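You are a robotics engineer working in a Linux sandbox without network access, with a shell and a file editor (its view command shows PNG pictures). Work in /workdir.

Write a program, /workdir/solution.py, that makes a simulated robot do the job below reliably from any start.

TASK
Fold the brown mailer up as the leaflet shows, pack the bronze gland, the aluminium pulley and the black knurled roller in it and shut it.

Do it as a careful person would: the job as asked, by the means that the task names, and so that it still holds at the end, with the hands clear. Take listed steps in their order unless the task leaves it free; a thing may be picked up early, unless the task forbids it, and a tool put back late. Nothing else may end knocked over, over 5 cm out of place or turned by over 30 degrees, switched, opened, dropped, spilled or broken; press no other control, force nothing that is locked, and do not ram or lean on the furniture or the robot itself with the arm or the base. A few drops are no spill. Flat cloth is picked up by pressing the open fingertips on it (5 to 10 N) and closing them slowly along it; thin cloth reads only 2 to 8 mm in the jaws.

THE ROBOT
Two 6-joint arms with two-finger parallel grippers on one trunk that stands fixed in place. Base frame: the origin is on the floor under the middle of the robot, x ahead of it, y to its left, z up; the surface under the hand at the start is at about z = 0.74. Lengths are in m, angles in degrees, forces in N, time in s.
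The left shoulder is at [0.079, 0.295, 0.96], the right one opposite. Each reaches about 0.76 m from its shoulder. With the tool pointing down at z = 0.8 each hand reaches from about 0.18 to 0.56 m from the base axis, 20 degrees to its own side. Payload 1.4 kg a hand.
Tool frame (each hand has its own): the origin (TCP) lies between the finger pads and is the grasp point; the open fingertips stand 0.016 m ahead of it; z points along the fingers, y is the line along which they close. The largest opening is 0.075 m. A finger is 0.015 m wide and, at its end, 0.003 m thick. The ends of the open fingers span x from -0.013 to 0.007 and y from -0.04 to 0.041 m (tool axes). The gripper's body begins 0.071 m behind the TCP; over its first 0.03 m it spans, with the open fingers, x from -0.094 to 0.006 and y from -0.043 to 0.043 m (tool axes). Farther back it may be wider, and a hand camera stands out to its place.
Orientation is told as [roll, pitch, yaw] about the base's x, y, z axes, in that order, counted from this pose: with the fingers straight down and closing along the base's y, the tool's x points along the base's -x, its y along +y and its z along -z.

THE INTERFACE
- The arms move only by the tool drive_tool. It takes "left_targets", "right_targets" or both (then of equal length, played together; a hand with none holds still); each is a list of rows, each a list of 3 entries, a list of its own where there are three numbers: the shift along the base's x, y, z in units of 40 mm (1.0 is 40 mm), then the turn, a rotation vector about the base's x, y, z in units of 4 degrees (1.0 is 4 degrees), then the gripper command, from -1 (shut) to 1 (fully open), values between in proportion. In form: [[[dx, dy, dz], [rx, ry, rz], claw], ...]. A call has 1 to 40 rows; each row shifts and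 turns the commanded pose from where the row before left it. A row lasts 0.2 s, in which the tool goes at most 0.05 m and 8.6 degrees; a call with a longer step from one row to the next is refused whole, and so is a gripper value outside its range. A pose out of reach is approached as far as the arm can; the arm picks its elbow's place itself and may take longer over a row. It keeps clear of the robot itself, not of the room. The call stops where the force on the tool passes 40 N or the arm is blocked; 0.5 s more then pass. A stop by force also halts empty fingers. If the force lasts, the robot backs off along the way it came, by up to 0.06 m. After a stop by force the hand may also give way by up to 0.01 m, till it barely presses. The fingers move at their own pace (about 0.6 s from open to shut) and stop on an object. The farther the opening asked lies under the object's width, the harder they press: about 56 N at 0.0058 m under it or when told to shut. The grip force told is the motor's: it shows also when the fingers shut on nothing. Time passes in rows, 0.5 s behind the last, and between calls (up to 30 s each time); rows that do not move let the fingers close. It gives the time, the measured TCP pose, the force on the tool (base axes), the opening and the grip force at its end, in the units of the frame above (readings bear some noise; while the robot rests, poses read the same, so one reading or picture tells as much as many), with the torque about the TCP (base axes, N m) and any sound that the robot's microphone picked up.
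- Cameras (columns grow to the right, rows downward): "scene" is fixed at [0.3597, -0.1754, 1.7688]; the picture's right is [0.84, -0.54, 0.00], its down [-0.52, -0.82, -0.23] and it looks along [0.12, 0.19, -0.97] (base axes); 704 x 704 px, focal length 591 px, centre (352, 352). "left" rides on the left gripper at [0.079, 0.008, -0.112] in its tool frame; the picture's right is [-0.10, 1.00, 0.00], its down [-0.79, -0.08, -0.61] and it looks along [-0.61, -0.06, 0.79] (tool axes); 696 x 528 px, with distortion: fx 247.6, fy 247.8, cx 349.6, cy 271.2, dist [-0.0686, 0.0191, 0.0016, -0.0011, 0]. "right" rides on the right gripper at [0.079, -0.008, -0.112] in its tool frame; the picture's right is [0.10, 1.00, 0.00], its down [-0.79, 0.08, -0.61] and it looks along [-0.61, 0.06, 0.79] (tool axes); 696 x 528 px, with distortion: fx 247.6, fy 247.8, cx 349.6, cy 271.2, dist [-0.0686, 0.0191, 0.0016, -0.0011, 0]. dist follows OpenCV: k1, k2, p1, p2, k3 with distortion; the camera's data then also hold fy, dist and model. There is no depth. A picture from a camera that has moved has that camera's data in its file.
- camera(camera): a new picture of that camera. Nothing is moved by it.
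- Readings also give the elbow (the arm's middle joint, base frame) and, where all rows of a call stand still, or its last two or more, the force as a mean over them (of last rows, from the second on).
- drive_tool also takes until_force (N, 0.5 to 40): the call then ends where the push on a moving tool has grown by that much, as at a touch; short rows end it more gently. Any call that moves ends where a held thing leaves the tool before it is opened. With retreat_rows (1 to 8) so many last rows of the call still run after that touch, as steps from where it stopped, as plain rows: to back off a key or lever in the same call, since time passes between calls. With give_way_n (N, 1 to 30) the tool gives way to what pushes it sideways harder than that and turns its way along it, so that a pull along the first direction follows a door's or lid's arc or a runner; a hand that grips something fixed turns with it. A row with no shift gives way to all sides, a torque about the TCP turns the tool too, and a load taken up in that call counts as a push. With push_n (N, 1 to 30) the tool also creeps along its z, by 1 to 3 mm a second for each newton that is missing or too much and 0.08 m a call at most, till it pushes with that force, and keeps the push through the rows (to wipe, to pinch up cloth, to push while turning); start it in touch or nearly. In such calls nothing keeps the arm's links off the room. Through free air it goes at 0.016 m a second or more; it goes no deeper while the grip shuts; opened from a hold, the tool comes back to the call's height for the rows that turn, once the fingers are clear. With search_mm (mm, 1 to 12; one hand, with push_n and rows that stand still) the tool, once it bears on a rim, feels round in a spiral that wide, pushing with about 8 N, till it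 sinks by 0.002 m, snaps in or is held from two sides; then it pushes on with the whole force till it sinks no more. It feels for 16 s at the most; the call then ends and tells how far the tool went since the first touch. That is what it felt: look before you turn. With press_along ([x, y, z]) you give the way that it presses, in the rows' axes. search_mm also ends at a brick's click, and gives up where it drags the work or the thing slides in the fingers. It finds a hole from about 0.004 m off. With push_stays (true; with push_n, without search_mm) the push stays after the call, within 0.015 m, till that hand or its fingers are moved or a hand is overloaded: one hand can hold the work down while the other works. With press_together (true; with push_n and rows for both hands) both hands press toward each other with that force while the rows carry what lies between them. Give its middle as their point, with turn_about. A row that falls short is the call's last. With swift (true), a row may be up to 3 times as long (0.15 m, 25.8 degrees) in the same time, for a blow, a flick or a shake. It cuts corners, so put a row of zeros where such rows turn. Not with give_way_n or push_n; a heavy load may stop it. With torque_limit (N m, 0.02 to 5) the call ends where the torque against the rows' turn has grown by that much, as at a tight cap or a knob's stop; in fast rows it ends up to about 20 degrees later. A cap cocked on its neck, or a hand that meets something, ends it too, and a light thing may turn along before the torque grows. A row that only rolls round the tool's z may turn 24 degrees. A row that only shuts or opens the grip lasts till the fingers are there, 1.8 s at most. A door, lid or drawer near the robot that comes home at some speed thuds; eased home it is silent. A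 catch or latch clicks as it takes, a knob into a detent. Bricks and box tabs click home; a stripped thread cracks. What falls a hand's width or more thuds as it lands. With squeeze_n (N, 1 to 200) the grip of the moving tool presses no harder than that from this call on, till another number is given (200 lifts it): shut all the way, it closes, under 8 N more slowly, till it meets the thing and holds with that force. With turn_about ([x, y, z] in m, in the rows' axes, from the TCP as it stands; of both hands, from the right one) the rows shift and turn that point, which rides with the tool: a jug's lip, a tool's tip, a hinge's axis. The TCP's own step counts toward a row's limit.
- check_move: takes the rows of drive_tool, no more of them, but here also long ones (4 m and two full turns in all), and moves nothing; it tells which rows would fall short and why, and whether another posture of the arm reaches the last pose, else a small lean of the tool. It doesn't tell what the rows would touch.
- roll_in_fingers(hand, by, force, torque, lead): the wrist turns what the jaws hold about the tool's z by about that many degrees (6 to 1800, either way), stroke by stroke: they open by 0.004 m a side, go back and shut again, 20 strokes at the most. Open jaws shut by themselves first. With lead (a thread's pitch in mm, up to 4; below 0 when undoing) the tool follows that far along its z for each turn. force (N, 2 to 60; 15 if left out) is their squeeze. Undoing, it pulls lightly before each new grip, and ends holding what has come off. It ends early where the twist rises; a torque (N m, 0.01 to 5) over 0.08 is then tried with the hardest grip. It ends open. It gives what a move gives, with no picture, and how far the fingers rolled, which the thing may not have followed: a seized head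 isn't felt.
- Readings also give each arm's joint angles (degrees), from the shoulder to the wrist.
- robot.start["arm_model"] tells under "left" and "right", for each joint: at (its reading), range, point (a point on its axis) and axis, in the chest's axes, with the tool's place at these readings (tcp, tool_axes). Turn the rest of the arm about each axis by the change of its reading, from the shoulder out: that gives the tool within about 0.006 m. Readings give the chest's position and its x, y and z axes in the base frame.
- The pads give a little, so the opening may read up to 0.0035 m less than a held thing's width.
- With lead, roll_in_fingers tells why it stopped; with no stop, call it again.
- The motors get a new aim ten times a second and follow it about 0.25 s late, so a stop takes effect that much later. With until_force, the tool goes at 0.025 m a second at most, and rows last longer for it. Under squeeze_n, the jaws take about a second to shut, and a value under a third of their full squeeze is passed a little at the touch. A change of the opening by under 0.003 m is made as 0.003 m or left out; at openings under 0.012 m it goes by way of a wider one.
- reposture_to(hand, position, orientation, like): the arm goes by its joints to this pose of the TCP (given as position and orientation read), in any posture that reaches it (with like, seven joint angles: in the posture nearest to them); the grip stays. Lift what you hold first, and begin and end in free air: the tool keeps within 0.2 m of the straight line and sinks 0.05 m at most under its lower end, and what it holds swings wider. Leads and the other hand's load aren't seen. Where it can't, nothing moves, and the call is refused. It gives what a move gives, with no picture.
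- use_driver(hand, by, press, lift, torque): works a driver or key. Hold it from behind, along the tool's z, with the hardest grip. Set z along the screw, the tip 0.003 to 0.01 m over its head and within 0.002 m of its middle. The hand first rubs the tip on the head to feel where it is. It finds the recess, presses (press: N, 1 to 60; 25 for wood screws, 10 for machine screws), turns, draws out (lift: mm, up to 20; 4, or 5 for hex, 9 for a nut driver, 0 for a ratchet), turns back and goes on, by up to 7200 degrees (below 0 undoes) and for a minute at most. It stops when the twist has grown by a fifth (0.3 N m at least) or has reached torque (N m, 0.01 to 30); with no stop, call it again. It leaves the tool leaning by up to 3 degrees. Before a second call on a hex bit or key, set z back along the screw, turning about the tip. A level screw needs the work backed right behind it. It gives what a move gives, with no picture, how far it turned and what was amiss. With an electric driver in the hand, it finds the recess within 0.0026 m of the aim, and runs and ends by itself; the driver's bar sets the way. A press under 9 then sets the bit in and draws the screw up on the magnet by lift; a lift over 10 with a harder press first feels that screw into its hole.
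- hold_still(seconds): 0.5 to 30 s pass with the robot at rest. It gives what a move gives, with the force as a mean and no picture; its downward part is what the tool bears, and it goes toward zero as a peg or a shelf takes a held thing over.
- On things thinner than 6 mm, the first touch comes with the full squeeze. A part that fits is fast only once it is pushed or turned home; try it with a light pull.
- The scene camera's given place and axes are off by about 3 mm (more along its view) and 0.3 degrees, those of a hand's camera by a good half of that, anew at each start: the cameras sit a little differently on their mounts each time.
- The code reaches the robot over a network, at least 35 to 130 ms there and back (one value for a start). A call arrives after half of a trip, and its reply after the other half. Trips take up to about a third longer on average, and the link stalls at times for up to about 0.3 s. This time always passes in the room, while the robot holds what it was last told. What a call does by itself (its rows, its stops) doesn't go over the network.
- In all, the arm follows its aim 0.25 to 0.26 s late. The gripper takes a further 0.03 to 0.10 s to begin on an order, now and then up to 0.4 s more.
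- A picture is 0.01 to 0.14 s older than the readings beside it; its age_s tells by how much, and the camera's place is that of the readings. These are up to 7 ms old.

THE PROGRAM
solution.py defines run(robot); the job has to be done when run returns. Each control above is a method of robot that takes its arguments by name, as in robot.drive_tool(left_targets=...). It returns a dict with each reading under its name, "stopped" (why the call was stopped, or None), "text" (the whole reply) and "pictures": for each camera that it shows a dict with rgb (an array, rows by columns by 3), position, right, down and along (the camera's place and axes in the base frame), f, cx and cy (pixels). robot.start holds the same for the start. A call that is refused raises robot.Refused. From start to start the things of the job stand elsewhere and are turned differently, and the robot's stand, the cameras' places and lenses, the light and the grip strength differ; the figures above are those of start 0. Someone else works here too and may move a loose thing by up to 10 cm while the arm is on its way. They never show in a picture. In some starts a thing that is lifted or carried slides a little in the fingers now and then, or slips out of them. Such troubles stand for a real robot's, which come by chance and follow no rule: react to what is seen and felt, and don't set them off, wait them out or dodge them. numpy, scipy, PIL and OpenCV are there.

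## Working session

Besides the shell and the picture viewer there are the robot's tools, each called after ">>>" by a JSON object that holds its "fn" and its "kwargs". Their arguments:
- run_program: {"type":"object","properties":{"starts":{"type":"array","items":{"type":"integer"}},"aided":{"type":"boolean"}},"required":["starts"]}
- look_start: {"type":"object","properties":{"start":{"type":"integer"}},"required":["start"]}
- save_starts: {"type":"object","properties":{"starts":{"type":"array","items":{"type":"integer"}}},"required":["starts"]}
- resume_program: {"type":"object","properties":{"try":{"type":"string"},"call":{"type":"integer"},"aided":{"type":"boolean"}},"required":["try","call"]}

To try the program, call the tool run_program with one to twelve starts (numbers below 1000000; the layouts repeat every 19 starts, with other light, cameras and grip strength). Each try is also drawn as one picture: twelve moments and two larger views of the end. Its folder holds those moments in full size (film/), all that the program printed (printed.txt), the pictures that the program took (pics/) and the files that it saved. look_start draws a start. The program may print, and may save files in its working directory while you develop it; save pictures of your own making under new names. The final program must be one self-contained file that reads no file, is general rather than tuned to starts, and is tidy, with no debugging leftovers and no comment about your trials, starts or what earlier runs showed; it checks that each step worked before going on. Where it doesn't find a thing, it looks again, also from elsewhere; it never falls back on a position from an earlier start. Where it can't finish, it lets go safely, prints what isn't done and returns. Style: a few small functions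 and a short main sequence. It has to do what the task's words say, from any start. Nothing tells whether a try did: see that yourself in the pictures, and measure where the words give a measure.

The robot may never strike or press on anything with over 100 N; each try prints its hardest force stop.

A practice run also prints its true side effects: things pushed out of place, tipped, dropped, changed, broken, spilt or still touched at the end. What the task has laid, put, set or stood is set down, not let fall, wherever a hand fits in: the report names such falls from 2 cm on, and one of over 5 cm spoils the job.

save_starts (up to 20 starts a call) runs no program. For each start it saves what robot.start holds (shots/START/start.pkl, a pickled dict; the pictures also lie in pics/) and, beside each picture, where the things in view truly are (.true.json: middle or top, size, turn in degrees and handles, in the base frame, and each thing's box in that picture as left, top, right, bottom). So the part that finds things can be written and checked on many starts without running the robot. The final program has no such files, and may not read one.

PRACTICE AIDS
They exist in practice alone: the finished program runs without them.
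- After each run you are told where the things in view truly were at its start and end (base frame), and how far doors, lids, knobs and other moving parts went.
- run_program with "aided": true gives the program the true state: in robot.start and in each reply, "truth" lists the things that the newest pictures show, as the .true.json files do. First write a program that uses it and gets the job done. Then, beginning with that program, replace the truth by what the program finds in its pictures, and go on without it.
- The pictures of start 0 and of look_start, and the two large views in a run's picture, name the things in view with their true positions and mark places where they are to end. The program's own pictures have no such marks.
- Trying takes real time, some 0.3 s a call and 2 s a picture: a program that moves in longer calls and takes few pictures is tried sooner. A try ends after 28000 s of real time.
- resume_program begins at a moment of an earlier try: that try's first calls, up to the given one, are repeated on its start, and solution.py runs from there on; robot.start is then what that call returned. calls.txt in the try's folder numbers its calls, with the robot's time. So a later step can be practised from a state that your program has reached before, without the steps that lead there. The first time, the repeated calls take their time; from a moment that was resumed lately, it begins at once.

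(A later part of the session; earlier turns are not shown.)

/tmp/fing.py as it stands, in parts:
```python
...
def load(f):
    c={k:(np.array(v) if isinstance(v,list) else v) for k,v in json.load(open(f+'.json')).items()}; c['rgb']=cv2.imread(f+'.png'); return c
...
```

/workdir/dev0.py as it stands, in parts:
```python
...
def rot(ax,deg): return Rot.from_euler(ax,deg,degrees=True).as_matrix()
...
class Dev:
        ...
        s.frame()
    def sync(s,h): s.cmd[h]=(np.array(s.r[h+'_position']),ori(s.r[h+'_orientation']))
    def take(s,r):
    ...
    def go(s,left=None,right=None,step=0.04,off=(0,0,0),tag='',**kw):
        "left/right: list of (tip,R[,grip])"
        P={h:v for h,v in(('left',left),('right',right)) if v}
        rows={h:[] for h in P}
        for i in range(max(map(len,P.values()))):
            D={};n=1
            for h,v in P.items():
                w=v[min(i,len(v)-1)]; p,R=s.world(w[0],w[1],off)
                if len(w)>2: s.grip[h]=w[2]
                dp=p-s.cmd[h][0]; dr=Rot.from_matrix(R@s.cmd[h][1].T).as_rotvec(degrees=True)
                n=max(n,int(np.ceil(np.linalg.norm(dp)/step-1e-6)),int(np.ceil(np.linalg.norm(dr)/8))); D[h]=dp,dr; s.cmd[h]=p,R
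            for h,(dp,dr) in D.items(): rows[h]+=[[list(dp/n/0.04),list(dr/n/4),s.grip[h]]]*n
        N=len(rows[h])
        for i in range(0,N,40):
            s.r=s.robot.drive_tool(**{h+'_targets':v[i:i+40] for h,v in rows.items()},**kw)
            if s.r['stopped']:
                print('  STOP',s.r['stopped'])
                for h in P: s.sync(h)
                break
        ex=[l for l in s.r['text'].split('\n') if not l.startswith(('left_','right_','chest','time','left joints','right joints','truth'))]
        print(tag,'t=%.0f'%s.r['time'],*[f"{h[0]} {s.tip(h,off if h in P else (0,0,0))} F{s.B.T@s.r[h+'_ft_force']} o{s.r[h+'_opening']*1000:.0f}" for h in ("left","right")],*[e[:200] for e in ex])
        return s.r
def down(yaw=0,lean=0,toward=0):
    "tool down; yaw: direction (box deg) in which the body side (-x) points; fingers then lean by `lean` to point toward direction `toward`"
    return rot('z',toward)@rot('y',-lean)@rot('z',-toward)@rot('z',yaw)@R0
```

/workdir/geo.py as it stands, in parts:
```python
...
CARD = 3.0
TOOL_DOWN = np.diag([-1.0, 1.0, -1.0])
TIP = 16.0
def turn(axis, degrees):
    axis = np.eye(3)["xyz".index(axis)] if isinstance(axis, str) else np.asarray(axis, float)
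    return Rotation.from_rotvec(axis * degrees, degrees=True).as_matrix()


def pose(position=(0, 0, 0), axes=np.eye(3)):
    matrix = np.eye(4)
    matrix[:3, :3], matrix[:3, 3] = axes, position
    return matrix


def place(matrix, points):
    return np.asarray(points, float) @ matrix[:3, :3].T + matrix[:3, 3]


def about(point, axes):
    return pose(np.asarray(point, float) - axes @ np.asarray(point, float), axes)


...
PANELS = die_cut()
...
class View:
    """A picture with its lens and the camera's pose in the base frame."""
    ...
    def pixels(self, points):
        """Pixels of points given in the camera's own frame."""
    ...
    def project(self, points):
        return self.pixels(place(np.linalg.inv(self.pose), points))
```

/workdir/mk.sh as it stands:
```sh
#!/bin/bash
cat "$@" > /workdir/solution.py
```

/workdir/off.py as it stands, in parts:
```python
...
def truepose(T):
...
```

View /workdir/v/a.png

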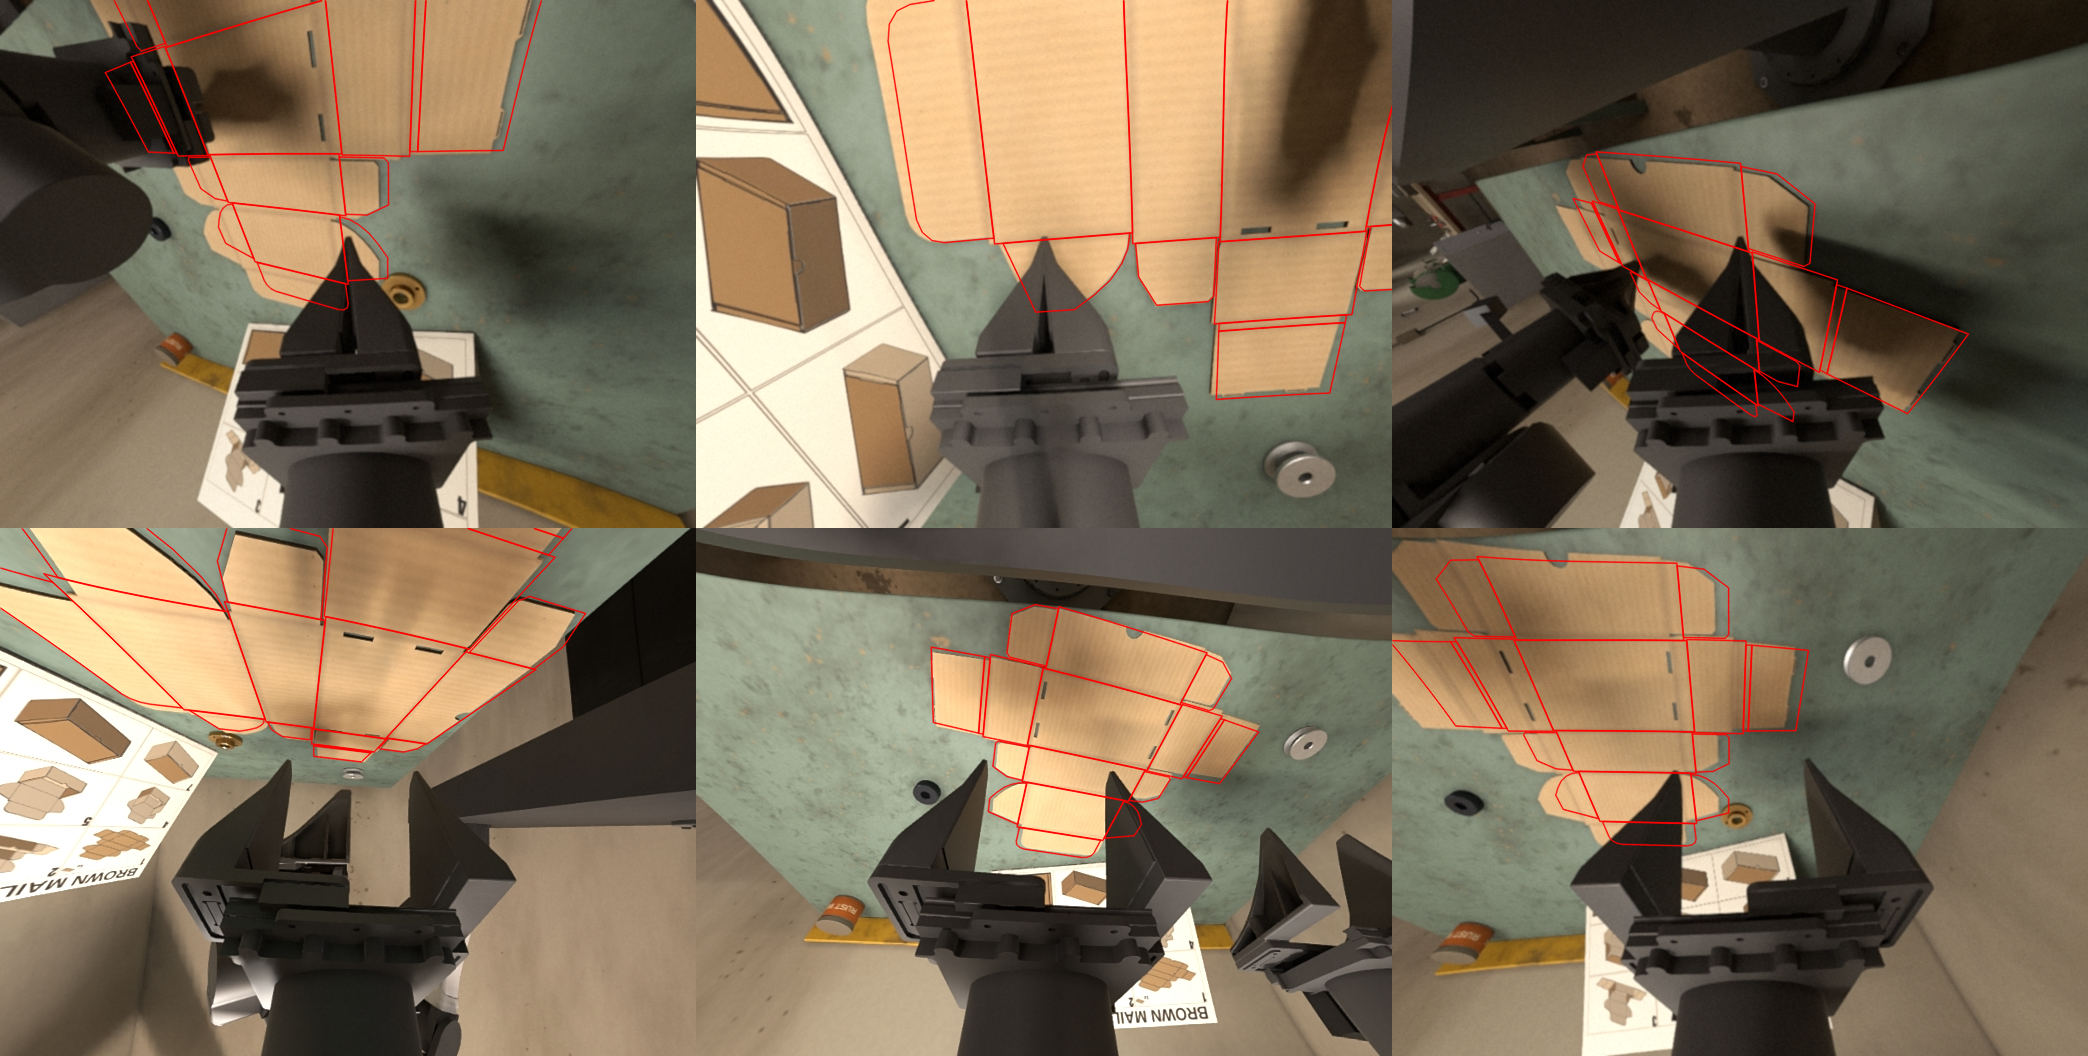

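```bash
cd /workdir; cat > fit0.py <<'E'
from geo import *
NAMES=list(PANELS)
def cut_edges(spacing=4.0):
    rows=[]
    for index,(name,(parent,point,axis,outline)) in enumerate(PANELS.items()):
        rings=[outline]+([[(x-2.4,y-11.3),(x-2.4,y+11.3),(x+2.4,y+11.3),(x+2.4,y-11.3)] for x in(-92,92) for y in(-28.4,28.4)] if parent is None else [])
        for k,ring in enumerate(rings):
            ring=np.array(ring,float)
            for a,b in zip(ring,np.roll(ring,-1,0)):
                L=np.linalg.norm(b-a); n=max(1,int(L/spacing)); t=(b-a)/L; out=np.array([t[1],-t[0]])
                for s in (np.arange(n)+.5)/n:
                    p=a+s*(b-a)
                    crease=k==0 and any(cv2.pointPolygonTest(np.float32(o[3]),tuple(p+0.5*out),False)>0 for o in PANELS.values())
                    notch=(abs(p[0])<14 and p[1]<-119) or (abs(p[0])>235 and 16<abs(p[1])<41)
                    if not notch: rows.append((index,*p,*out,crease))
    return np.array(rows)
EDGES=cut_edges()
def hand_mask(v,tool,opening):
    m=np.zeros(v.rgb.shape[:2],np.uint8); g=opening/2
    parts=[[(x,s*(g+y),z) for x,y,z in[(7,-1,17),(7,3,17),(-7,-1,17),(-7,3,17),(8,0,-72),(8,32,-72),(8,32,-55),(-92,0,-55),(-92,32,-55)]] for s in(-1,1)]
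    parts.append([(x,y,z) for x in(8,-95) for y in(-62,62) for z in(-68,-95)])
    for p in parts:
        uv=v.project(place(tool,p)); cv2.fillConvexPoly(m,cv2.convexHull(np.round(uv).astype(np.int32)),1)
    return cv2.dilate(m,np.ones((9,9),np.uint8))>0
def sample(im,uv): return cv2.remap(im,uv[...,0].astype(np.float32),uv[...,1].astype(np.float32),cv2.INTER_LINEAR,borderMode=cv2.BORDER_REPLICATE)
def fit_camera(v,M,tool,opening,draw=None,free=None):
    "returns correction x (shift mm, rotvec deg about the tip) of the camera, flat blank"
    E=EDGES[EDGES[:,5]==0]; P=place(M,np.c_[E[:,1:3],np.full(len(E),CARD)]); N=np.c_[E[:,3:5],0*E[:,0]]@M[:3,:3].T; Tn=np.cross(N,[0,0,1])
    rgb=v.rgb.astype(np.float32); L=np.log(cv2.GaussianBlur(rgb,(0,0),1.0)+12)
    coarse=cv2.GaussianBlur(np.clip((L[...,0]-L[...,1]),-0.05,0.15),(0,0),1.5)
    lin=cv2.GaussianBlur(rgb[...,0],(0,0),0.7)
    hid=hand_mask(v,tool,opening).astype(np.float32) if tool is not None else 0*lin
    c=place(tool,(0,0,TIP)) if tool is not None else M[:3,3]
    def pr(x,Q): return v.pixels(place(np.linalg.inv(pose(x[:3])@about(c,turn(x[3:],1))@v.pose),Q))
    x=np.zeros(6); H,W=lin.shape
    for K in [30,20,12,8,5,4,3,3]:
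        uv=pr(x,P); t=pr(x,P+Tn)-uv; n=np.c_[t[:,1],-t[:,0]]; n/=np.linalg.norm(n,axis=1)[:,None]+1e-9
        n*=np.sign(((pr(x,P+N)-uv)*n).sum(1))[:,None]
        s=np.arange(-K,K+.1,.5); Q=uv[:,None]+s[None,:,None]*n[:,None]
        prof=sample(coarse if K>6 else lin,Q); g=prof[:,:-2]-prof[:,2:]
        if K<=6: g=g/(prof.max(1)[:,None]+10)
        g=g*(sample(hid,Q)[:,1:-1]<0.1)
        j=np.argmax(g*np.exp(-.5*(s[1:-1]/K)**2),1); r=np.arange(len(j)); j=np.clip(j,1,g.shape[1]-2)
        a,b,cc=g[r,j-1],g[r,j],g[r,j+1]; d=s[j+1]+0.25*np.clip((a-cc)/np.minimum(a-2*b+cc,-1e-9),-1,1)
        depth=place(np.linalg.inv(v.pose),P)[:,2]
        ok=(b>(0.012 if K>6 else 0.04))&(uv>4).all(1)&(uv[:,0]<W-4)&(uv[:,1]<H-4)&(depth>30)&(sample(hid,uv[None])[0]<.1)
        tgt=uv+d[:,None]*n
        for it in range(5):
            u0=pr(x,P[ok]); res=((tgt[ok]-u0)*n[ok]).sum(1)
            J=np.stack([((pr(x+0.05*e,P[ok])-u0)*n[ok]).sum(1)/0.05 for e in np.eye(6)],1)
            sc=max(K/6,0.6); w=1/(1+(res/sc)**2)/sc**2/4
            pri=np.diag(1/np.array([6,6,6,3,3,3.])**2)
            x=x+np.linalg.solve(J.T@(w[:,None]*J)+pri,J.T@(w*res)-pri@x)
    if draw is not None:
        im=v.rgb.copy()
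        for p,q in zip(pr(x,P[ok]),np.abs(res)<1): cv2.circle(im,tuple(np.round(p*16).astype(int)),16,(0,0,255) if q else (255,0,0),-1,cv2.LINE_AA,4)
        draw.append(im)
    return x,int((np.abs(res)<1).sum()),int(ok.sum()),np.median(np.abs(res))
def reading(r,h): return pose(1000*np.array(r[h+'_position']),Rotation.from_euler('xyz',r[h+'_orientation'],degrees=True).as_matrix()@TOOL_DOWN)
E
cat > e.py <<'E'
import pickle
def run(robot):
    d=Dev(robot); log=[]
    rs=np.random.RandomState(1)
    d.B=rot('z',-90); d.c=np.array([0.33,0,0.74])
    for k in range(14):
        W={}
        for h,sg in(('left',-1),('right',1)):
            yaw=90+sg*rs.uniform(-45,100); lean=rs.uniform(0,45); tw=90+sg*rs.uniform(20,120)
            W[h]=[([sg*rs.uniform(110,180),rs.uniform(-10,90),rs.uniform(60,150)],down(yaw,lean,tw),1)]
        d.go(**W)
        for h in W:
            p=robot.camera(camera=h)['pictures'][h]; log.append((h,{k:v for k,v in d.r.items() if k not in('pictures','text')},p))
    pickle.dump((log,d.T,robot.start['arm_model']),open('calib.pkl','wb'))
E
./mk.sh dev0.py e.py; sed -i 's/^        print(tag,/        if tag!="-": print(tag,/' dev0.py; sed -i 's/d.go(\*\*W)/d.go(**W,tag="-")/' e.py; ./mk.sh dev0.py e.py
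```

```text
(no output)
```

>>> {"fn": "run_program", "kwargs": {"starts": [16,10,11], "aided": true}}

```text
start 16: the program ran to its end; ended at 39 s after 42 calls; force stops 0; side effects: none; picture: runs/008_start16/film.png
truly, at the start (base frame, m): brown mailer middle [0.313, 0.054, 0.741], turned -97.0 degrees; bronze gland middle [0.54, 0.201, 0.748], turned 119.0 degrees; brown mailer inside top [0.317, 0.054, 0.743], turned -97.0 degrees; aluminium pulley middle [0.314, 0.379, 0.748], turned 23.0 degrees; black knurled roller middle [0.449, -0.222, 0.748], turned 167.0 degrees; brown mailer left wall top middle [0.334, 0.221, 0.741], turned to 0.0 degrees (shut 90.0, open 0.0); brown mailer left outer wall middle [0.329, 0.184, 0.741], turned to -0.0 degrees (shut 90.0, open 0.0); brown mailer left inner wall middle [0.338, 0.256, 0.741], turned to 0.0 degrees (shut 90.0, open 0.0); brown mailer left back ear middle [0.413, 0.161, 0.741], turned to 0.0 degrees (shut 90.0, open 0.0); brown mailer left front ear middle [0.243, 0.183, 0.741], turned to -0.0 degrees (shut 90.0, open 0.0); brown mailer right outer wall middle [0.297, -0.076, 0.741], turned to -0.0 degrees (shut 90.0, open 0.0); brown mailer right front ear middle [0.213, -0.053, 0.741], turned to -0.0 degrees (shut 90.0, open 0.0); brown mailer right wall top middle [0.292, -0.113, 0.741], turned to 0.0 degrees (shut 90.0, open 0.0); brown mailer front wall middle [0.227, 0.065, 0.741], turned to 0.0 degrees (shut 90.0, open 0.0); brown mailer right inner wall middle [0.288, -0.148, 0.741], turned to 0.0 degrees (shut 90.0, open 0.0); brown mailer right back ear middle [0.383, -0.075, 0.741], turned to 0.0 degrees (shut 90.0, open 0.0)
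truly, at the end (base frame, m): brown mailer middle [0.313, 0.054, 0.741], turned -97.0 degrees; bronze gland middle [0.54, 0.201, 0.748], turned 119.0 degrees; brown mailer inside top [0.317, 0.054, 0.743], turned -97.0 degrees; aluminium pulley middle [0.314, 0.379, 0.748], turned 23.0 degrees; black knurled roller middle [0.449, -0.222, 0.748], turned 167.0 degrees; brown mailer left outer wall middle [0.329, 0.184, 0.741], turned to -0.0 degrees (shut 90.0, open 0.0); brown mailer right wall top middle [0.292, -0.113, 0.741], turned to 0.0 degrees (shut 90.0, open 0.0); brown mailer left wall top middle [0.334, 0.221, 0.741], turned to 0.0 degrees (shut 90.0, open 0.0); brown mailer right inner wall middle [0.288, -0.148, 0.741], turned to 0.0 degrees (shut 90.0, open 0.0); brown mailer right outer wall middle [0.297, -0.076, 0.741], turned to -0.0 degrees (shut 90.0, open 0.0); brown mailer left back ear middle [0.413, 0.161, 0.741], turned to 0.0 degrees (shut 90.0, open 0.0); brown mailer left inner wall middle [0.338, 0.256, 0.741], turned to 0.0 degrees (shut 90.0, open 0.0); brown mailer right back ear middle [0.383, -0.075, 0.741], turned to 0.0 degrees (shut 90.0, open 0.0); brown mailer left front ear middle [0.243, 0.183, 0.741], turned to -0.0 degrees (shut 90.0, open 0.0); brown mailer right front ear middle [0.213, -0.053, 0.741], turned to -0.0 degrees (shut 90.0, open 0.0); brown mailer back wall middle [0.4, 0.043, 0.741], turned to -0.0 degrees (shut 90.0, open 0.0)
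truly, parts that move: brown mailer left wall top turns from 90 (shut) to 0 (open) degrees: 0 at the start, 0 to 0 on the way, 0 at the end; brown mailer left outer wall turns from 90 (shut) to 0 (open) degrees: -0 at the start, -0 to -0 on the way, -0 at the end; brown mailer left inner wall turns from 90 (shut) to 0 (open) degrees: 0 at the start, 0 to 0 on the way, 0 at the end; brown mailer left back ear turns from 90 (shut) to 0 (open) degrees: 0 at the start, 0 to 0 on the way, 0 at the end; brown mailer left front ear turns from 90 (shut) to 0 (open) degrees: -0 at the start, -0 to -0 on the way, -0 at the end; brown mailer right outer wall turns from 90 (shut) to 0 (open) degrees: -0 at the start, -0 to -0 on the way, -0 at the end; brown mailer right front ear turns from 90 (shut) to 0 (open) degrees: -0 at the start, -0 to -0 on the way, -0 at the end; brown mailer right wall top turns from 90 (shut) to 0 (open) degrees: 0 at the start, 0 to 0 on the way, 0 at the end

start 10: the program ran to its end; ended at 40 s after 42 calls; force stops 0; side effects: none; picture: runs/008_start10/film.png
truly, at the start (base frame, m): brown mailer middle [0.371, 0.037, 0.741], turned -101.0 degrees; bronze gland middle [0.336, 0.265, 0.748], turned -47.0 degrees; brown mailer inside top [0.375, 0.036, 0.743], turned -101.0 degrees; aluminium pulley middle [0.535, 0.243, 0.748], turned -148.0 degrees; black knurled roller middle [0.556, -0.235, 0.748], turned 101.0 degrees; brown mailer right outer wall middle [0.346, -0.092, 0.741], turned to -0.0 degrees (shut 90.0, open 0.0); brown mailer left front ear middle [0.31, 0.17, 0.741], turned to -0.0 degrees (shut 90.0, open 0.0); brown mailer right wall top middle [0.339, -0.128, 0.741], turned to 0.0 degrees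 (shut 90.0, open 0.0); brown mailer left outer wall middle [0.397, 0.166, 0.741], turned to -0.0 degrees (shut 90.0, open 0.0); brown mailer left wall top middle [0.404, 0.201, 0.741], turned to 0.0 degrees (shut 90.0, open 0.0); brown mailer right front ear middle [0.265, -0.064, 0.741], turned to -0.0 degrees (shut 90.0, open 0.0); brown mailer right inner wall middle [0.333, -0.163, 0.741], turned to 0.0 degrees (shut 90.0, open 0.0); brown mailer left inner wall middle [0.41, 0.236, 0.741], turned to 0.0 degrees (shut 90.0, open 0.0); brown mailer right back ear middle [0.433, -0.096, 0.741], turned to 0.0 degrees (shut 90.0, open 0.0); brown mailer left back ear middle [0.478, 0.137, 0.741], turned to 0.0 degrees (shut 90.0, open 0.0); brown mailer front wall middle [0.286, 0.053, 0.741], turned to 0.0 degrees (shut 90.0, open 0.0)
truly, at the end (base frame, m): brown mailer middle [0.371, 0.037, 0.741], turned -101.0 degrees; bronze gland middle [0.336, 0.265, 0.748], turned -47.0 degrees; brown mailer inside top [0.375, 0.036, 0.743], turned -101.0 degrees; aluminium pulley middle [0.535, 0.243, 0.748], turned -148.0 degrees; black knurled roller middle [0.556, -0.235, 0.748], turned 101.0 degrees; brown mailer right wall top middle [0.339, -0.128, 0.741], turned to 0.0 degrees (shut 90.0, open 0.0); brown mailer right inner wall middle [0.333, -0.163, 0.741], turned to 0.0 degrees (shut 90.0, open 0.0); brown mailer right outer wall middle [0.346, -0.092, 0.741], turned to -0.0 degrees (shut 90.0, open 0.0); brown mailer left front ear middle [0.31, 0.17, 0.741], turned to -0.0 degrees (shut 90.0, open 0.0); brown mailer left outer wall middle [0.397, 0.166, 0.741], turned to -0.0 degrees (shut 90.0, open 0.0); brown mailer left wall top middle [0.404, 0.201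, 0.741], turned to 0.0 degrees (shut 90.0, open 0.0); brown mailer right front ear middle [0.265, -0.064, 0.741], turned to -0.0 degrees (shut 90.0, open 0.0); brown mailer left inner wall middle [0.41, 0.236, 0.741], turned to 0.0 degrees (shut 90.0, open 0.0); brown mailer right back ear middle [0.433, -0.096, 0.741], turned to 0.0 degrees (shut 90.0, open 0.0); brown mailer left back ear middle [0.478, 0.137, 0.741], turned to 0.0 degrees (shut 90.0, open 0.0); brown mailer front wall middle [0.286, 0.053, 0.741], turned to 0.0 degrees (shut 90.0, open 0.0)
truly, parts that move: brown mailer right outer wall turns from 90 (shut) to 0 (open) degrees: -0 at the start, -0 to -0 on the way, -0 at the end; brown mailer left front ear turns from 90 (shut) to 0 (open) degrees: -0 at the start, -0 to -0 on the way, -0 at the end; brown mailer right wall top turns from 90 (shut) to 0 (open) degrees: 0 at the start, 0 to 0 on the way, 0 at the end; brown mailer left outer wall turns from 90 (shut) to 0 (open) degrees: -0 at the start, -0 to -0 on the way, -0 at the end; brown mailer left wall top turns from 90 (shut) to 0 (open) degrees: 0 at the start, 0 to 0 on the way, 0 at the end; brown mailer right front ear turns from 90 (shut) to 0 (open) degrees: -0 at the start, -0 to -0 on the way, -0 at the end; brown mailer right inner wall turns from 90 (shut) to 0 (open) degrees: 0 at the start, 0 to 0 on the way, 0 at the end; brown mailer left inner wall turns from 90 (shut) to 0 (open) degrees: 0 at the start, 0 to 0 on the way, 0 at the end

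start 11: the program ran to its end; ended at 41 s after 42 calls; force stops 0; side effects: none; picture: runs/008_start11/film.png
truly, at the start (base frame, m): brown mailer middle [0.399, 0.038, 0.741], turned -85.0 degrees; bronze gland middle [0.603, 0.24, 0.748], turned -127.0 degrees; brown mailer inside top [0.403, 0.038, 0.743], turned -85.0 degrees; aluminium pulley middle [0.517, 0.208, 0.748], turned -17.0 degrees; black knurled roller middle [0.636, -0.25, 0.748], turned -118.0 degrees; brown mailer left wall top middle [0.385, 0.205, 0.741], turned to 0.0 degrees (shut 90.0, open 0.0); brown mailer left inner wall middle [0.382, 0.241, 0.741], turned to 0.0 degrees (shut 90.0, open 0.0); brown mailer left outer wall middle [0.388, 0.169, 0.741], turned to -0.0 degrees (shut 90.0, open 0.0); brown mailer left front ear middle [0.304, 0.15, 0.741], turned to -0.0 degrees (shut 90.0, open 0.0); brown mailer left back ear middle [0.474, 0.163, 0.741], turned to 0.0 degrees (shut 90.0, open 0.0); brown mailer right front ear middle [0.323, -0.087, 0.741], turned to -0.0 degrees (shut 90.0, open 0.0); brown mailer right wall top middle [0.412, -0.129, 0.741], turned to 0.0 degrees (shut 90.0, open 0.0); brown mailer right outer wall middle [0.409, -0.093, 0.741], turned to -0.0 degrees (shut 90.0, open 0.0); brown mailer right inner wall middle [0.415, -0.165, 0.741], turned to 0.0 degrees (shut 90.0, open 0.0); brown mailer front wall middle [0.312, 0.031, 0.741], turned to 0.0 degrees (shut 90.0, open 0.0); brown mailer back wall middle [0.486, 0.045, 0.741], turned to -0.0 degrees (shut 90.0, open 0.0)
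truly, at the end (base frame, m): brown mailer middle [0.399, 0.038, 0.741], turned -85.0 degrees; bronze gland middle [0.603, 0.24, 0.748], turned -127.0 degrees; brown mailer inside top [0.403, 0.038, 0.743], turned -85.0 degrees; aluminium pulley middle [0.517, 0.208, 0.748], turned -17.0 degrees; black knurled roller middle [0.636, -0.25, 0.748], turned -118.0 degrees; brown mailer right front ear middle [0.323, -0.087, 0.741], turned to -0.0 degrees (shut 90.0, open 0.0); brown mailer left outer wall middle [0.388, 0.169, 0.741], turned to -0.0 degrees (shut 90.0, open 0.0); brown mailer left wall top middle [0.385, 0.205, 0.741], turned to 0.0 degrees (shut 90.0, open 0.0); brown mailer left front ear middle [0.304, 0.15, 0.741], turned to -0.0 degrees (shut 90.0, open 0.0); brown mailer left inner wall middle [0.382, 0.241, 0.741], turned to 0.0 degrees (shut 90.0, open 0.0); brown mailer right wall top middle [0.412, -0.129, 0.741], turned to 0.0 degrees (shut 90.0, open 0.0); brown mailer right outer wall middle [0.409, -0.093, 0.741], turned to -0.0 degrees (shut 90.0, open 0.0); brown mailer right inner wall middle [0.415, -0.165, 0.741], turned to 0.0 degrees (shut 90.0, open 0.0); brown mailer left back ear middle [0.474, 0.163, 0.741], turned to 0.0 degrees (shut 90.0, open 0.0); brown mailer front wall middle [0.312, 0.031, 0.741], turned to 0.0 degrees (shut 90.0, open 0.0); brown mailer right back ear middle [0.494, -0.073, 0.741], turned to 0.0 degrees (shut 90.0, open 0.0)
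truly, parts that move: brown mailer left wall top turns from 90 (shut) to 0 (open) degrees: 0 at the start, 0 to 0 on the way, 0 at the end; brown mailer left inner wall turns from 90 (shut) to 0 (open) degrees: 0 at the start, 0 to 0 on the way, 0 at the end; brown mailer left outer wall turns from 90 (shut) to 0 (open) degrees: -0 at the start, -0 to -0 on the way, -0 at the end; brown mailer left front ear turns from 90 (shut) to 0 (open) degrees: -0 at the start, -0 to -0 on the way, -0 at the end; brown mailer left back ear turns from 90 (shut) to 0 (open) degrees: 0 at the start, 0 to 0 on the way, 0 at the end; brown mailer right front ear turns from 90 (shut) to 0 (open) degrees: -0 at the start, -0 to -0 on the way, -0 at the end; brown mailer right wall top turns from 90 (shut) to 0 (open) degrees: 0 at the start, 0 to 0 on the way, 0 at the end; brown mailer right outer wall turns from 90 (shut) to 0 (open) degrees: -0 at the start, -0 to -0 on the way, -0 at the end
```

```bash
cd /workdir; cat >> geo.py <<'E'


def joint_axes(model, angles):
    """Points on the axes of an arm's joints, their directions, and the tool's pose (base frame)."""
    chain, points, axes = pose((0, 0, 960)), [], []
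    for point, axis, at, angle in zip(model["point"], model["axis"], model["at"], angles):
        point = 1000 * np.array(point)
        points.append(place(chain, point))
        axes.append(chain[:3, :3] @ axis)
        chain = chain @ about(point, turn(axis, angle - at))
    return np.array(points), np.array(axes), chain @ pose(1000 * np.array(model["tcp"]), np.array(model["tool_axes"]).T)
E
cat > /tmp/t.py <<'E'
import sys; sys.path.insert(0,'/workdir')
from fit0 import *; from off import *
draw=[]; ALL={}
for s in [16,10,11]:
    log,T,am=pickle.load(open(f'/workdir/runs/008_start{s}/calib.pkl','rb')); M=truepose(T)
    for H in('left','right'):
        rows=[]
        for h,r,p in log:
            if h!=H: continue
            v=View(p); tool=reading(r,h); x,n,m,e=fit_camera(v,M,tool,75,draw)
            P,A,fk=joint_axes(am[h],r[h+'_joint angles'])
            rows.append((x,n,m,P,A,tool,r[h+'_joint angles']))
            if s==16: print(h,x,n,m,'%.2f'%e,'tool',x[:3]@tool[:3,:3],x[3:]@tool[:3,:3],np.array(r[h+'_joint angles'])[[0,1,3,4,5,6]])
        ALL[s,H]=rows
pickle.dump(ALL,open('/tmp/all.pkl','wb'))
cv2.imwrite('/workdir/v/a.png',np.vstack([np.hstack(draw[:3]),np.hstack(draw[14:17])])[...,::-1])
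E
python3 /tmp/t.py
```

```text
left [ 4.1  5.3  0.1  2.2 -0.9  2. ] 311 333 0.23 tool [-2.3  6.2  1. ] [-3.1 -0.4 -0.3] [ 33.2   4.3 142.3   1.4  96.9  16.2]
left [ 2.1  3.1 -2.7  2.1 -0.1  2. ] 310 317 0.15 tool [-1.4  3.6  2.6] [-2.6 -1.1 -0.3] [ 20.3  -4.8 145.9  -0.3  88.5  35.5]
left [ 2.6  4.7 -0.8  1.9 -1.2  2.1] 341 351 0.20 tool [4.6 2.8 0.6] [-1.9  2.3 -0.2] [ 44.4  -8.4 142.8   6.7 100.  -40.9]
left [-0.2  1.8 -1.2  2.1 -0.5  2. ] 346 351 0.21 tool [2.1 0.6 0.4] [-2.2  1.8 -0.3] [ 25.4   4.3 130.5   7.3  92.1 -30.1]
left [ 2.6  3.4 -1.2  3.3 -0.9  0.5] 339 344 0.24 tool [-2.7  3.3  1.4] [-3.2 -1.1 -0.1] [ 23.7  19.2 114.4  40.3  90.7  26.6]
left [ 1.   3.  -5.3  3.5 -0.1  0.4] 366 366 0.17 tool [-3.1  3.4  4.1] [-3.  -2.  -0.3] [ 15.2  15.5 118.9  40.7  72.2  45.9]
left [ 1.1  0.1 -5.4  2.8  0.5  1.6] 227 230 0.14 tool [-0.7  2.9  4.7] [-2.9 -1.4 -0.7] [ 11.3  20.8 121.4  11.8  64.2  42.3]
left [ 0.1 -0.9 -5.7  2.7  1.2  1.3] 323 326 0.12 tool [1.4 2.6 4.9] [-3.1  0.1 -0.9] [  1.8  13.3 125.3  19.2  55.9  14.9]
left [ 2.1  5.4  0.3  2.4 -1.2  1.7] 363 368 0.20 tool [ 5.1  2.6 -0.3] [-1.6  2.7 -0.4] [ 36.1   2.5 134.3  18.6  96.6 -50.9]
left [ 0.7  1.8 -2.6  2.1 -0.1  2.2] 338 345 0.19 tool [2.7 1.1 1.4] [-2.3  2.  -0.4] [ 26.    4.5 135.2  -4.3  82.1 -26.2]
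left [ 1.8  3.1 -2.5  3.4 -1.1  0.2] 285 288 0.24 tool [-3.4  1.1  2.5] [-1.8 -3.1 -0.1] [20.6 31.9 90.1 56.8 90.2 62.4]
left [ 3.7  3.4 -0.2  3.2 -1.3  0.7] 315 322 0.22 tool [-1.   4.9  0.1] [-3.4  0.8 -0.7] [27.2 38.1 83.3 58.2 89.4 -8.5]
left [ 1.3  3.1 -2.6  3.3 -0.5  0.4] 202 204 0.24 tool [-2.9  1.9  2.5] [-2.3 -2.5 -0.2] [ 16.8  27.  110.8  38.   87.9  55. ]
left [ 0.8  1.3 -5.   3.6  0.  -0.4] 424 425 0.25 tool [-2.5  2.5  3.8] [-3.4 -1.  -0.4] [  7.8  30.8 101.5  56.7  65.7  22.3]
right [-3.5 -2.9  3.9  0.5  0.1 -1.4] 293 297 0.14 tool [ 2.1 -2.6 -4.9] [-0.4 -0.2  1.5] [ 17.1  14.5 112.9  40.7  79.8  36.3]
right [-2.1 -2.3  2.7  0.5 -0.3 -1.4] 308 312 0.22 tool [ 1.2 -2.6 -3. ] [-0.7 -0.3  1.3] [ 13.   19.7 106.3  53.3  80.9  37.2]
right [-1.  -2.6  3.2  0.1 -0.2 -1.4] 293 296 0.17 tool [ 0.4 -2.2 -3.6] [-0.6 -0.4  1.3] [11.6 36.7 92.5 55.4 72.1 41.4]
right [-4.8 -4.9  3.5  1.   0.4 -1.4] 286 290 0.14 tool [ 1.7 -3.4 -6.7] [-0.2 -0.1  1.7] [ 18.1  13.2 130.5   1.8  82.7  25.3]
right [-1.1 -4.2  2.8  0.4 -0.2 -1.9] 442 448 0.16 tool [ 2.7 -3.2 -3.1] [-0.2 -0.4  1.9] [28.  31.4 87.3 59.3 87.9  2.4]
right [-0.3 -4.1  2.5 -0.2 -0.1 -1.4] 385 392 0.17 tool [ 2.8 -1.3 -3.7] [ 0.4 -0.4  1.3] [ 16.1  41.1  84.9  57.   67.4 -35.7]
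right [ 0.1 -4.6  2.  -0.3  0.1 -1.3] 394 396 0.17 tool [ 2.9 -0.9 -4. ] [ 0.6 -0.2  1.2] [ 13.   35.3  92.3  56.1  57.8 -52. ]
right [-4.4 -3.7  3.7  0.6  0.6 -0.9] 320 322 0.15 tool [ 2.3 -1.4 -6.3] [-0.3 -0.   1.2] [  3.4  16.8 137.1   2.4  53.2  39.6]
right [ 0.5 -5.3  2.5 -0.  -0.3 -1.8] 415 419 0.19 tool [ 4.4 -0.7 -3.8] [ 0.7 -0.2  1.7] [ 26.1  12.5 109.2  57.   73.6 -56.6]
right [-2.1 -3.4  3.3  0.1  0.4 -1.2] 305 311 0.19 tool [ 1.3 -2.2 -4.5] [-0.3 -0.2  1.2] [  0.8  36.7 103.8  42.5  56.3  34.9]
right [-4.  -5.3  1.9  1.1  0.3 -1.4] 409 413 0.16 tool [ 3.8 -2.2 -5.3] [-0.  -0.3  1.8] [ 27.4  -1.6 131.1  13.1  86.8  -6.1]
right [-1.3 -6.2  2.8  0.3  0.3 -1.4] 430 435 0.20 tool [ 3.7  0.  -5.8] [ 0.5 -0.1  1.4] [ 25.9   7.8 137.5  10.8  65.4 -48.6]
right [-3.7 -4.1  3.1  0.5  0.7 -0.9] 389 394 0.19 tool [ 2.  -2.2 -5.5] [-0.3  0.1  1.1] [  6.5  13.3 130.7  18.5  49.5  47.5]
right [-3.2 -6.   2.5  1.   0.5 -1.4] 459 466 0.19 tool [ 3.7 -2.5 -5.6] [-0.  -0.2  1.8] [ 36.5  -3.1 143.7   2.5  90.3  -7.7]
```

View /workdir/v/a.png

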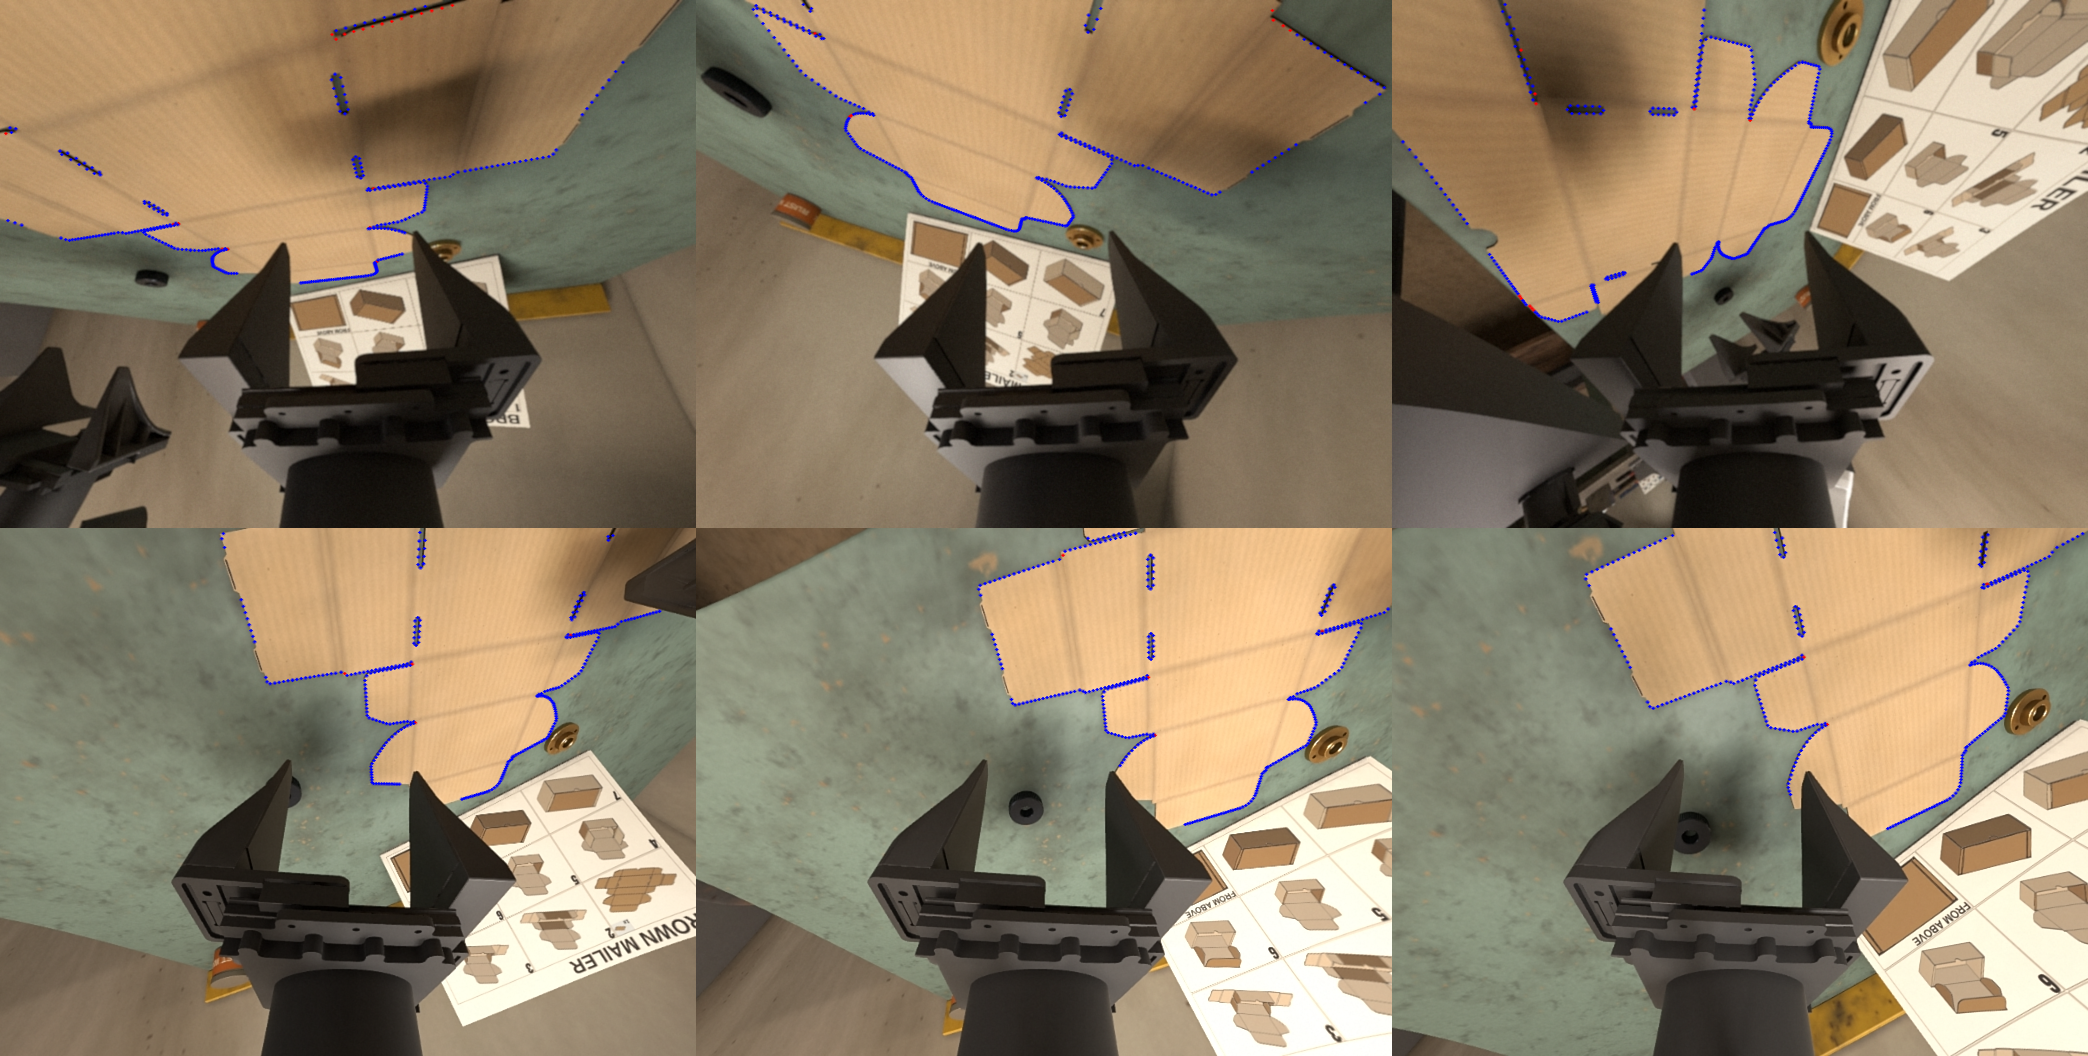

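```bash
cd /workdir; cat > /tmp/t2.py <<'E'
import sys; sys.path.insert(0,'/workdir')
from fit0 import *; from off import *
ALL=pickle.load(open('/tmp/all.pkl','rb'))
np.set_printoptions(precision=2)
for key,rows in ALL.items():
  for variant in ['joints+cam','joints+cam+base']:
    As=[];bs=[]
    for x,n,m,P,A,tool,q in rows:
        if n<0.8*m or n<100: continue
        c=place(tool,(0,0,TIP)); R=tool[:3,:3]; cam=place(tool,(79,0,-112))
        cols=[np.r_[np.cross(np.radians(A[j]),c-P[j]),A[j]] for j in(0,1,3,4,5,6)]
        cols+=[np.r_[R[:,i],0,0,0] for i in range(3)]+[np.r_[np.cross(np.radians(R[:,i]),c-cam),R[:,i]] for i in range(3)]
        if 'base' in variant: cols+=[np.eye(6)[i] for i in range(3)]
        As.append(np.array(cols).T); bs.append(x)
    A=np.vstack(As); b=np.hstack(bs); w=np.tile([1/.5]*3+[1/.2]*3,len(bs))
    pri=np.diag(1/np.array([2]*6+[1.5]*3+[.2]*3+[4]*3)[:A.shape[1]]**2)
    p=np.linalg.solve(A.T@(A*w[:,None]**2)+pri,A.T@(b*w*w)); r=(b-A@p).reshape(-1,6)
    print(key,len(bs),variant,p[:6],p[6:12],p[12:],'rms',np.sqrt((r**2).mean(0)))
E
python3 /tmp/t2.py
```

```text
(16, 'left') 14 joints+cam [ 0.91  0.19 -0.36  0.54  3.43  1.16] [ 0.01 -1.14  1.18 -0.01  0.08  0.04] [] rms [1.38 1.06 0.66 0.14 0.16 0.17]
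(16, 'left') 14 joints+cam+base [ 0.85 -0.6   1.74 -0.61  3.44  1.06] [-0.86 -0.43  0.1   0.03 -0.04  0.01] [ 6.08 -3.88  2.89] rms [0.76 0.6  0.35 0.11 0.17 0.16]
(16, 'right') 14 joints+cam [-0.36 -0.81  1.28 -1.11 -0.1   1.27] [ 0.75 -1.36 -4.37  0.01  0.32  0.07] [] rms [0.29 0.54 0.6  0.11 0.17 0.15]
(16, 'right') 14 joints+cam+base [ 0.01 -0.63  1.26 -1.35 -0.11  1.6 ] [ 0.98 -1.4  -3.27  0.08  0.29  0.07] [ 0.34 -2.73  1.86] rms [0.4  0.48 0.39 0.08 0.16 0.13]
(10, 'left') 14 joints+cam [-0.17 -0.22  0.34 -0.59 -1.01 -3.6 ] [-1.99  1.3   0.79  0.16  0.02 -0.01] [] rms [0.67 0.55 0.49 0.17 0.18 0.18]
(10, 'left') 14 joints+cam+base [-0.47 -0.12  0.89 -1.12 -1.08 -3.88] [-2.1   1.26  1.04  0.19 -0.06 -0.01] [ 0.44 -2.15  2.74] rms [0.66 0.52 0.38 0.1  0.16 0.18]
(10, 'right') 14 joints+cam [-1.89  1.51 -1.85  3.01 -0.96  2.61] [ 2.16 -1.6   1.73  0.17  0.62  0.09] [] rms [2.05 2.89 1.86 0.35 0.45 0.29]
(10, 'right') 14 joints+cam+base [-0.36 -0.98  2.02  1.65 -0.75  3.91] [ 1.26 -2.17  1.19  0.23  0.27  0.12] [16.75 -3.68  0.32] rms [0.53 0.76 0.39 0.09 0.19 0.13]
(11, 'left') 14 joints+cam [-0.57  1.73 -2.37  3.47  1.14 -0.72] [ 1.26 -2.21  1.18  0.2   0.09  0.11] [] rms [2.2  2.14 1.62 0.31 0.3  0.25]
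(11, 'left') 14 joints+cam+base [ 0.58 -0.31  1.6   1.6   1.38  0.18] [-0.42 -0.53 -1.33  0.17  0.01  0.02] [15.27 -0.87  2.42] rms [0.51 0.66 0.35 0.08 0.15 0.14]
(11, 'right') 14 joints+cam [-0.77  2.08 -2.86  3.49  0.2   0.85] [-0.72  0.5   3.98  0.1   0.36 -0.01] [] rms [2.01 2.47 2.14 0.18 0.29 0.16]
(11, 'right') 14 joints+cam+base [-0.15 -0.38  0.76  2.53  0.41  1.31] [-1.89  0.13  1.65  0.02  0.09  0.01] [14.39  2.19 -1.94] rms [0.42 0.67 0.37 0.09 0.2  0.13]
```

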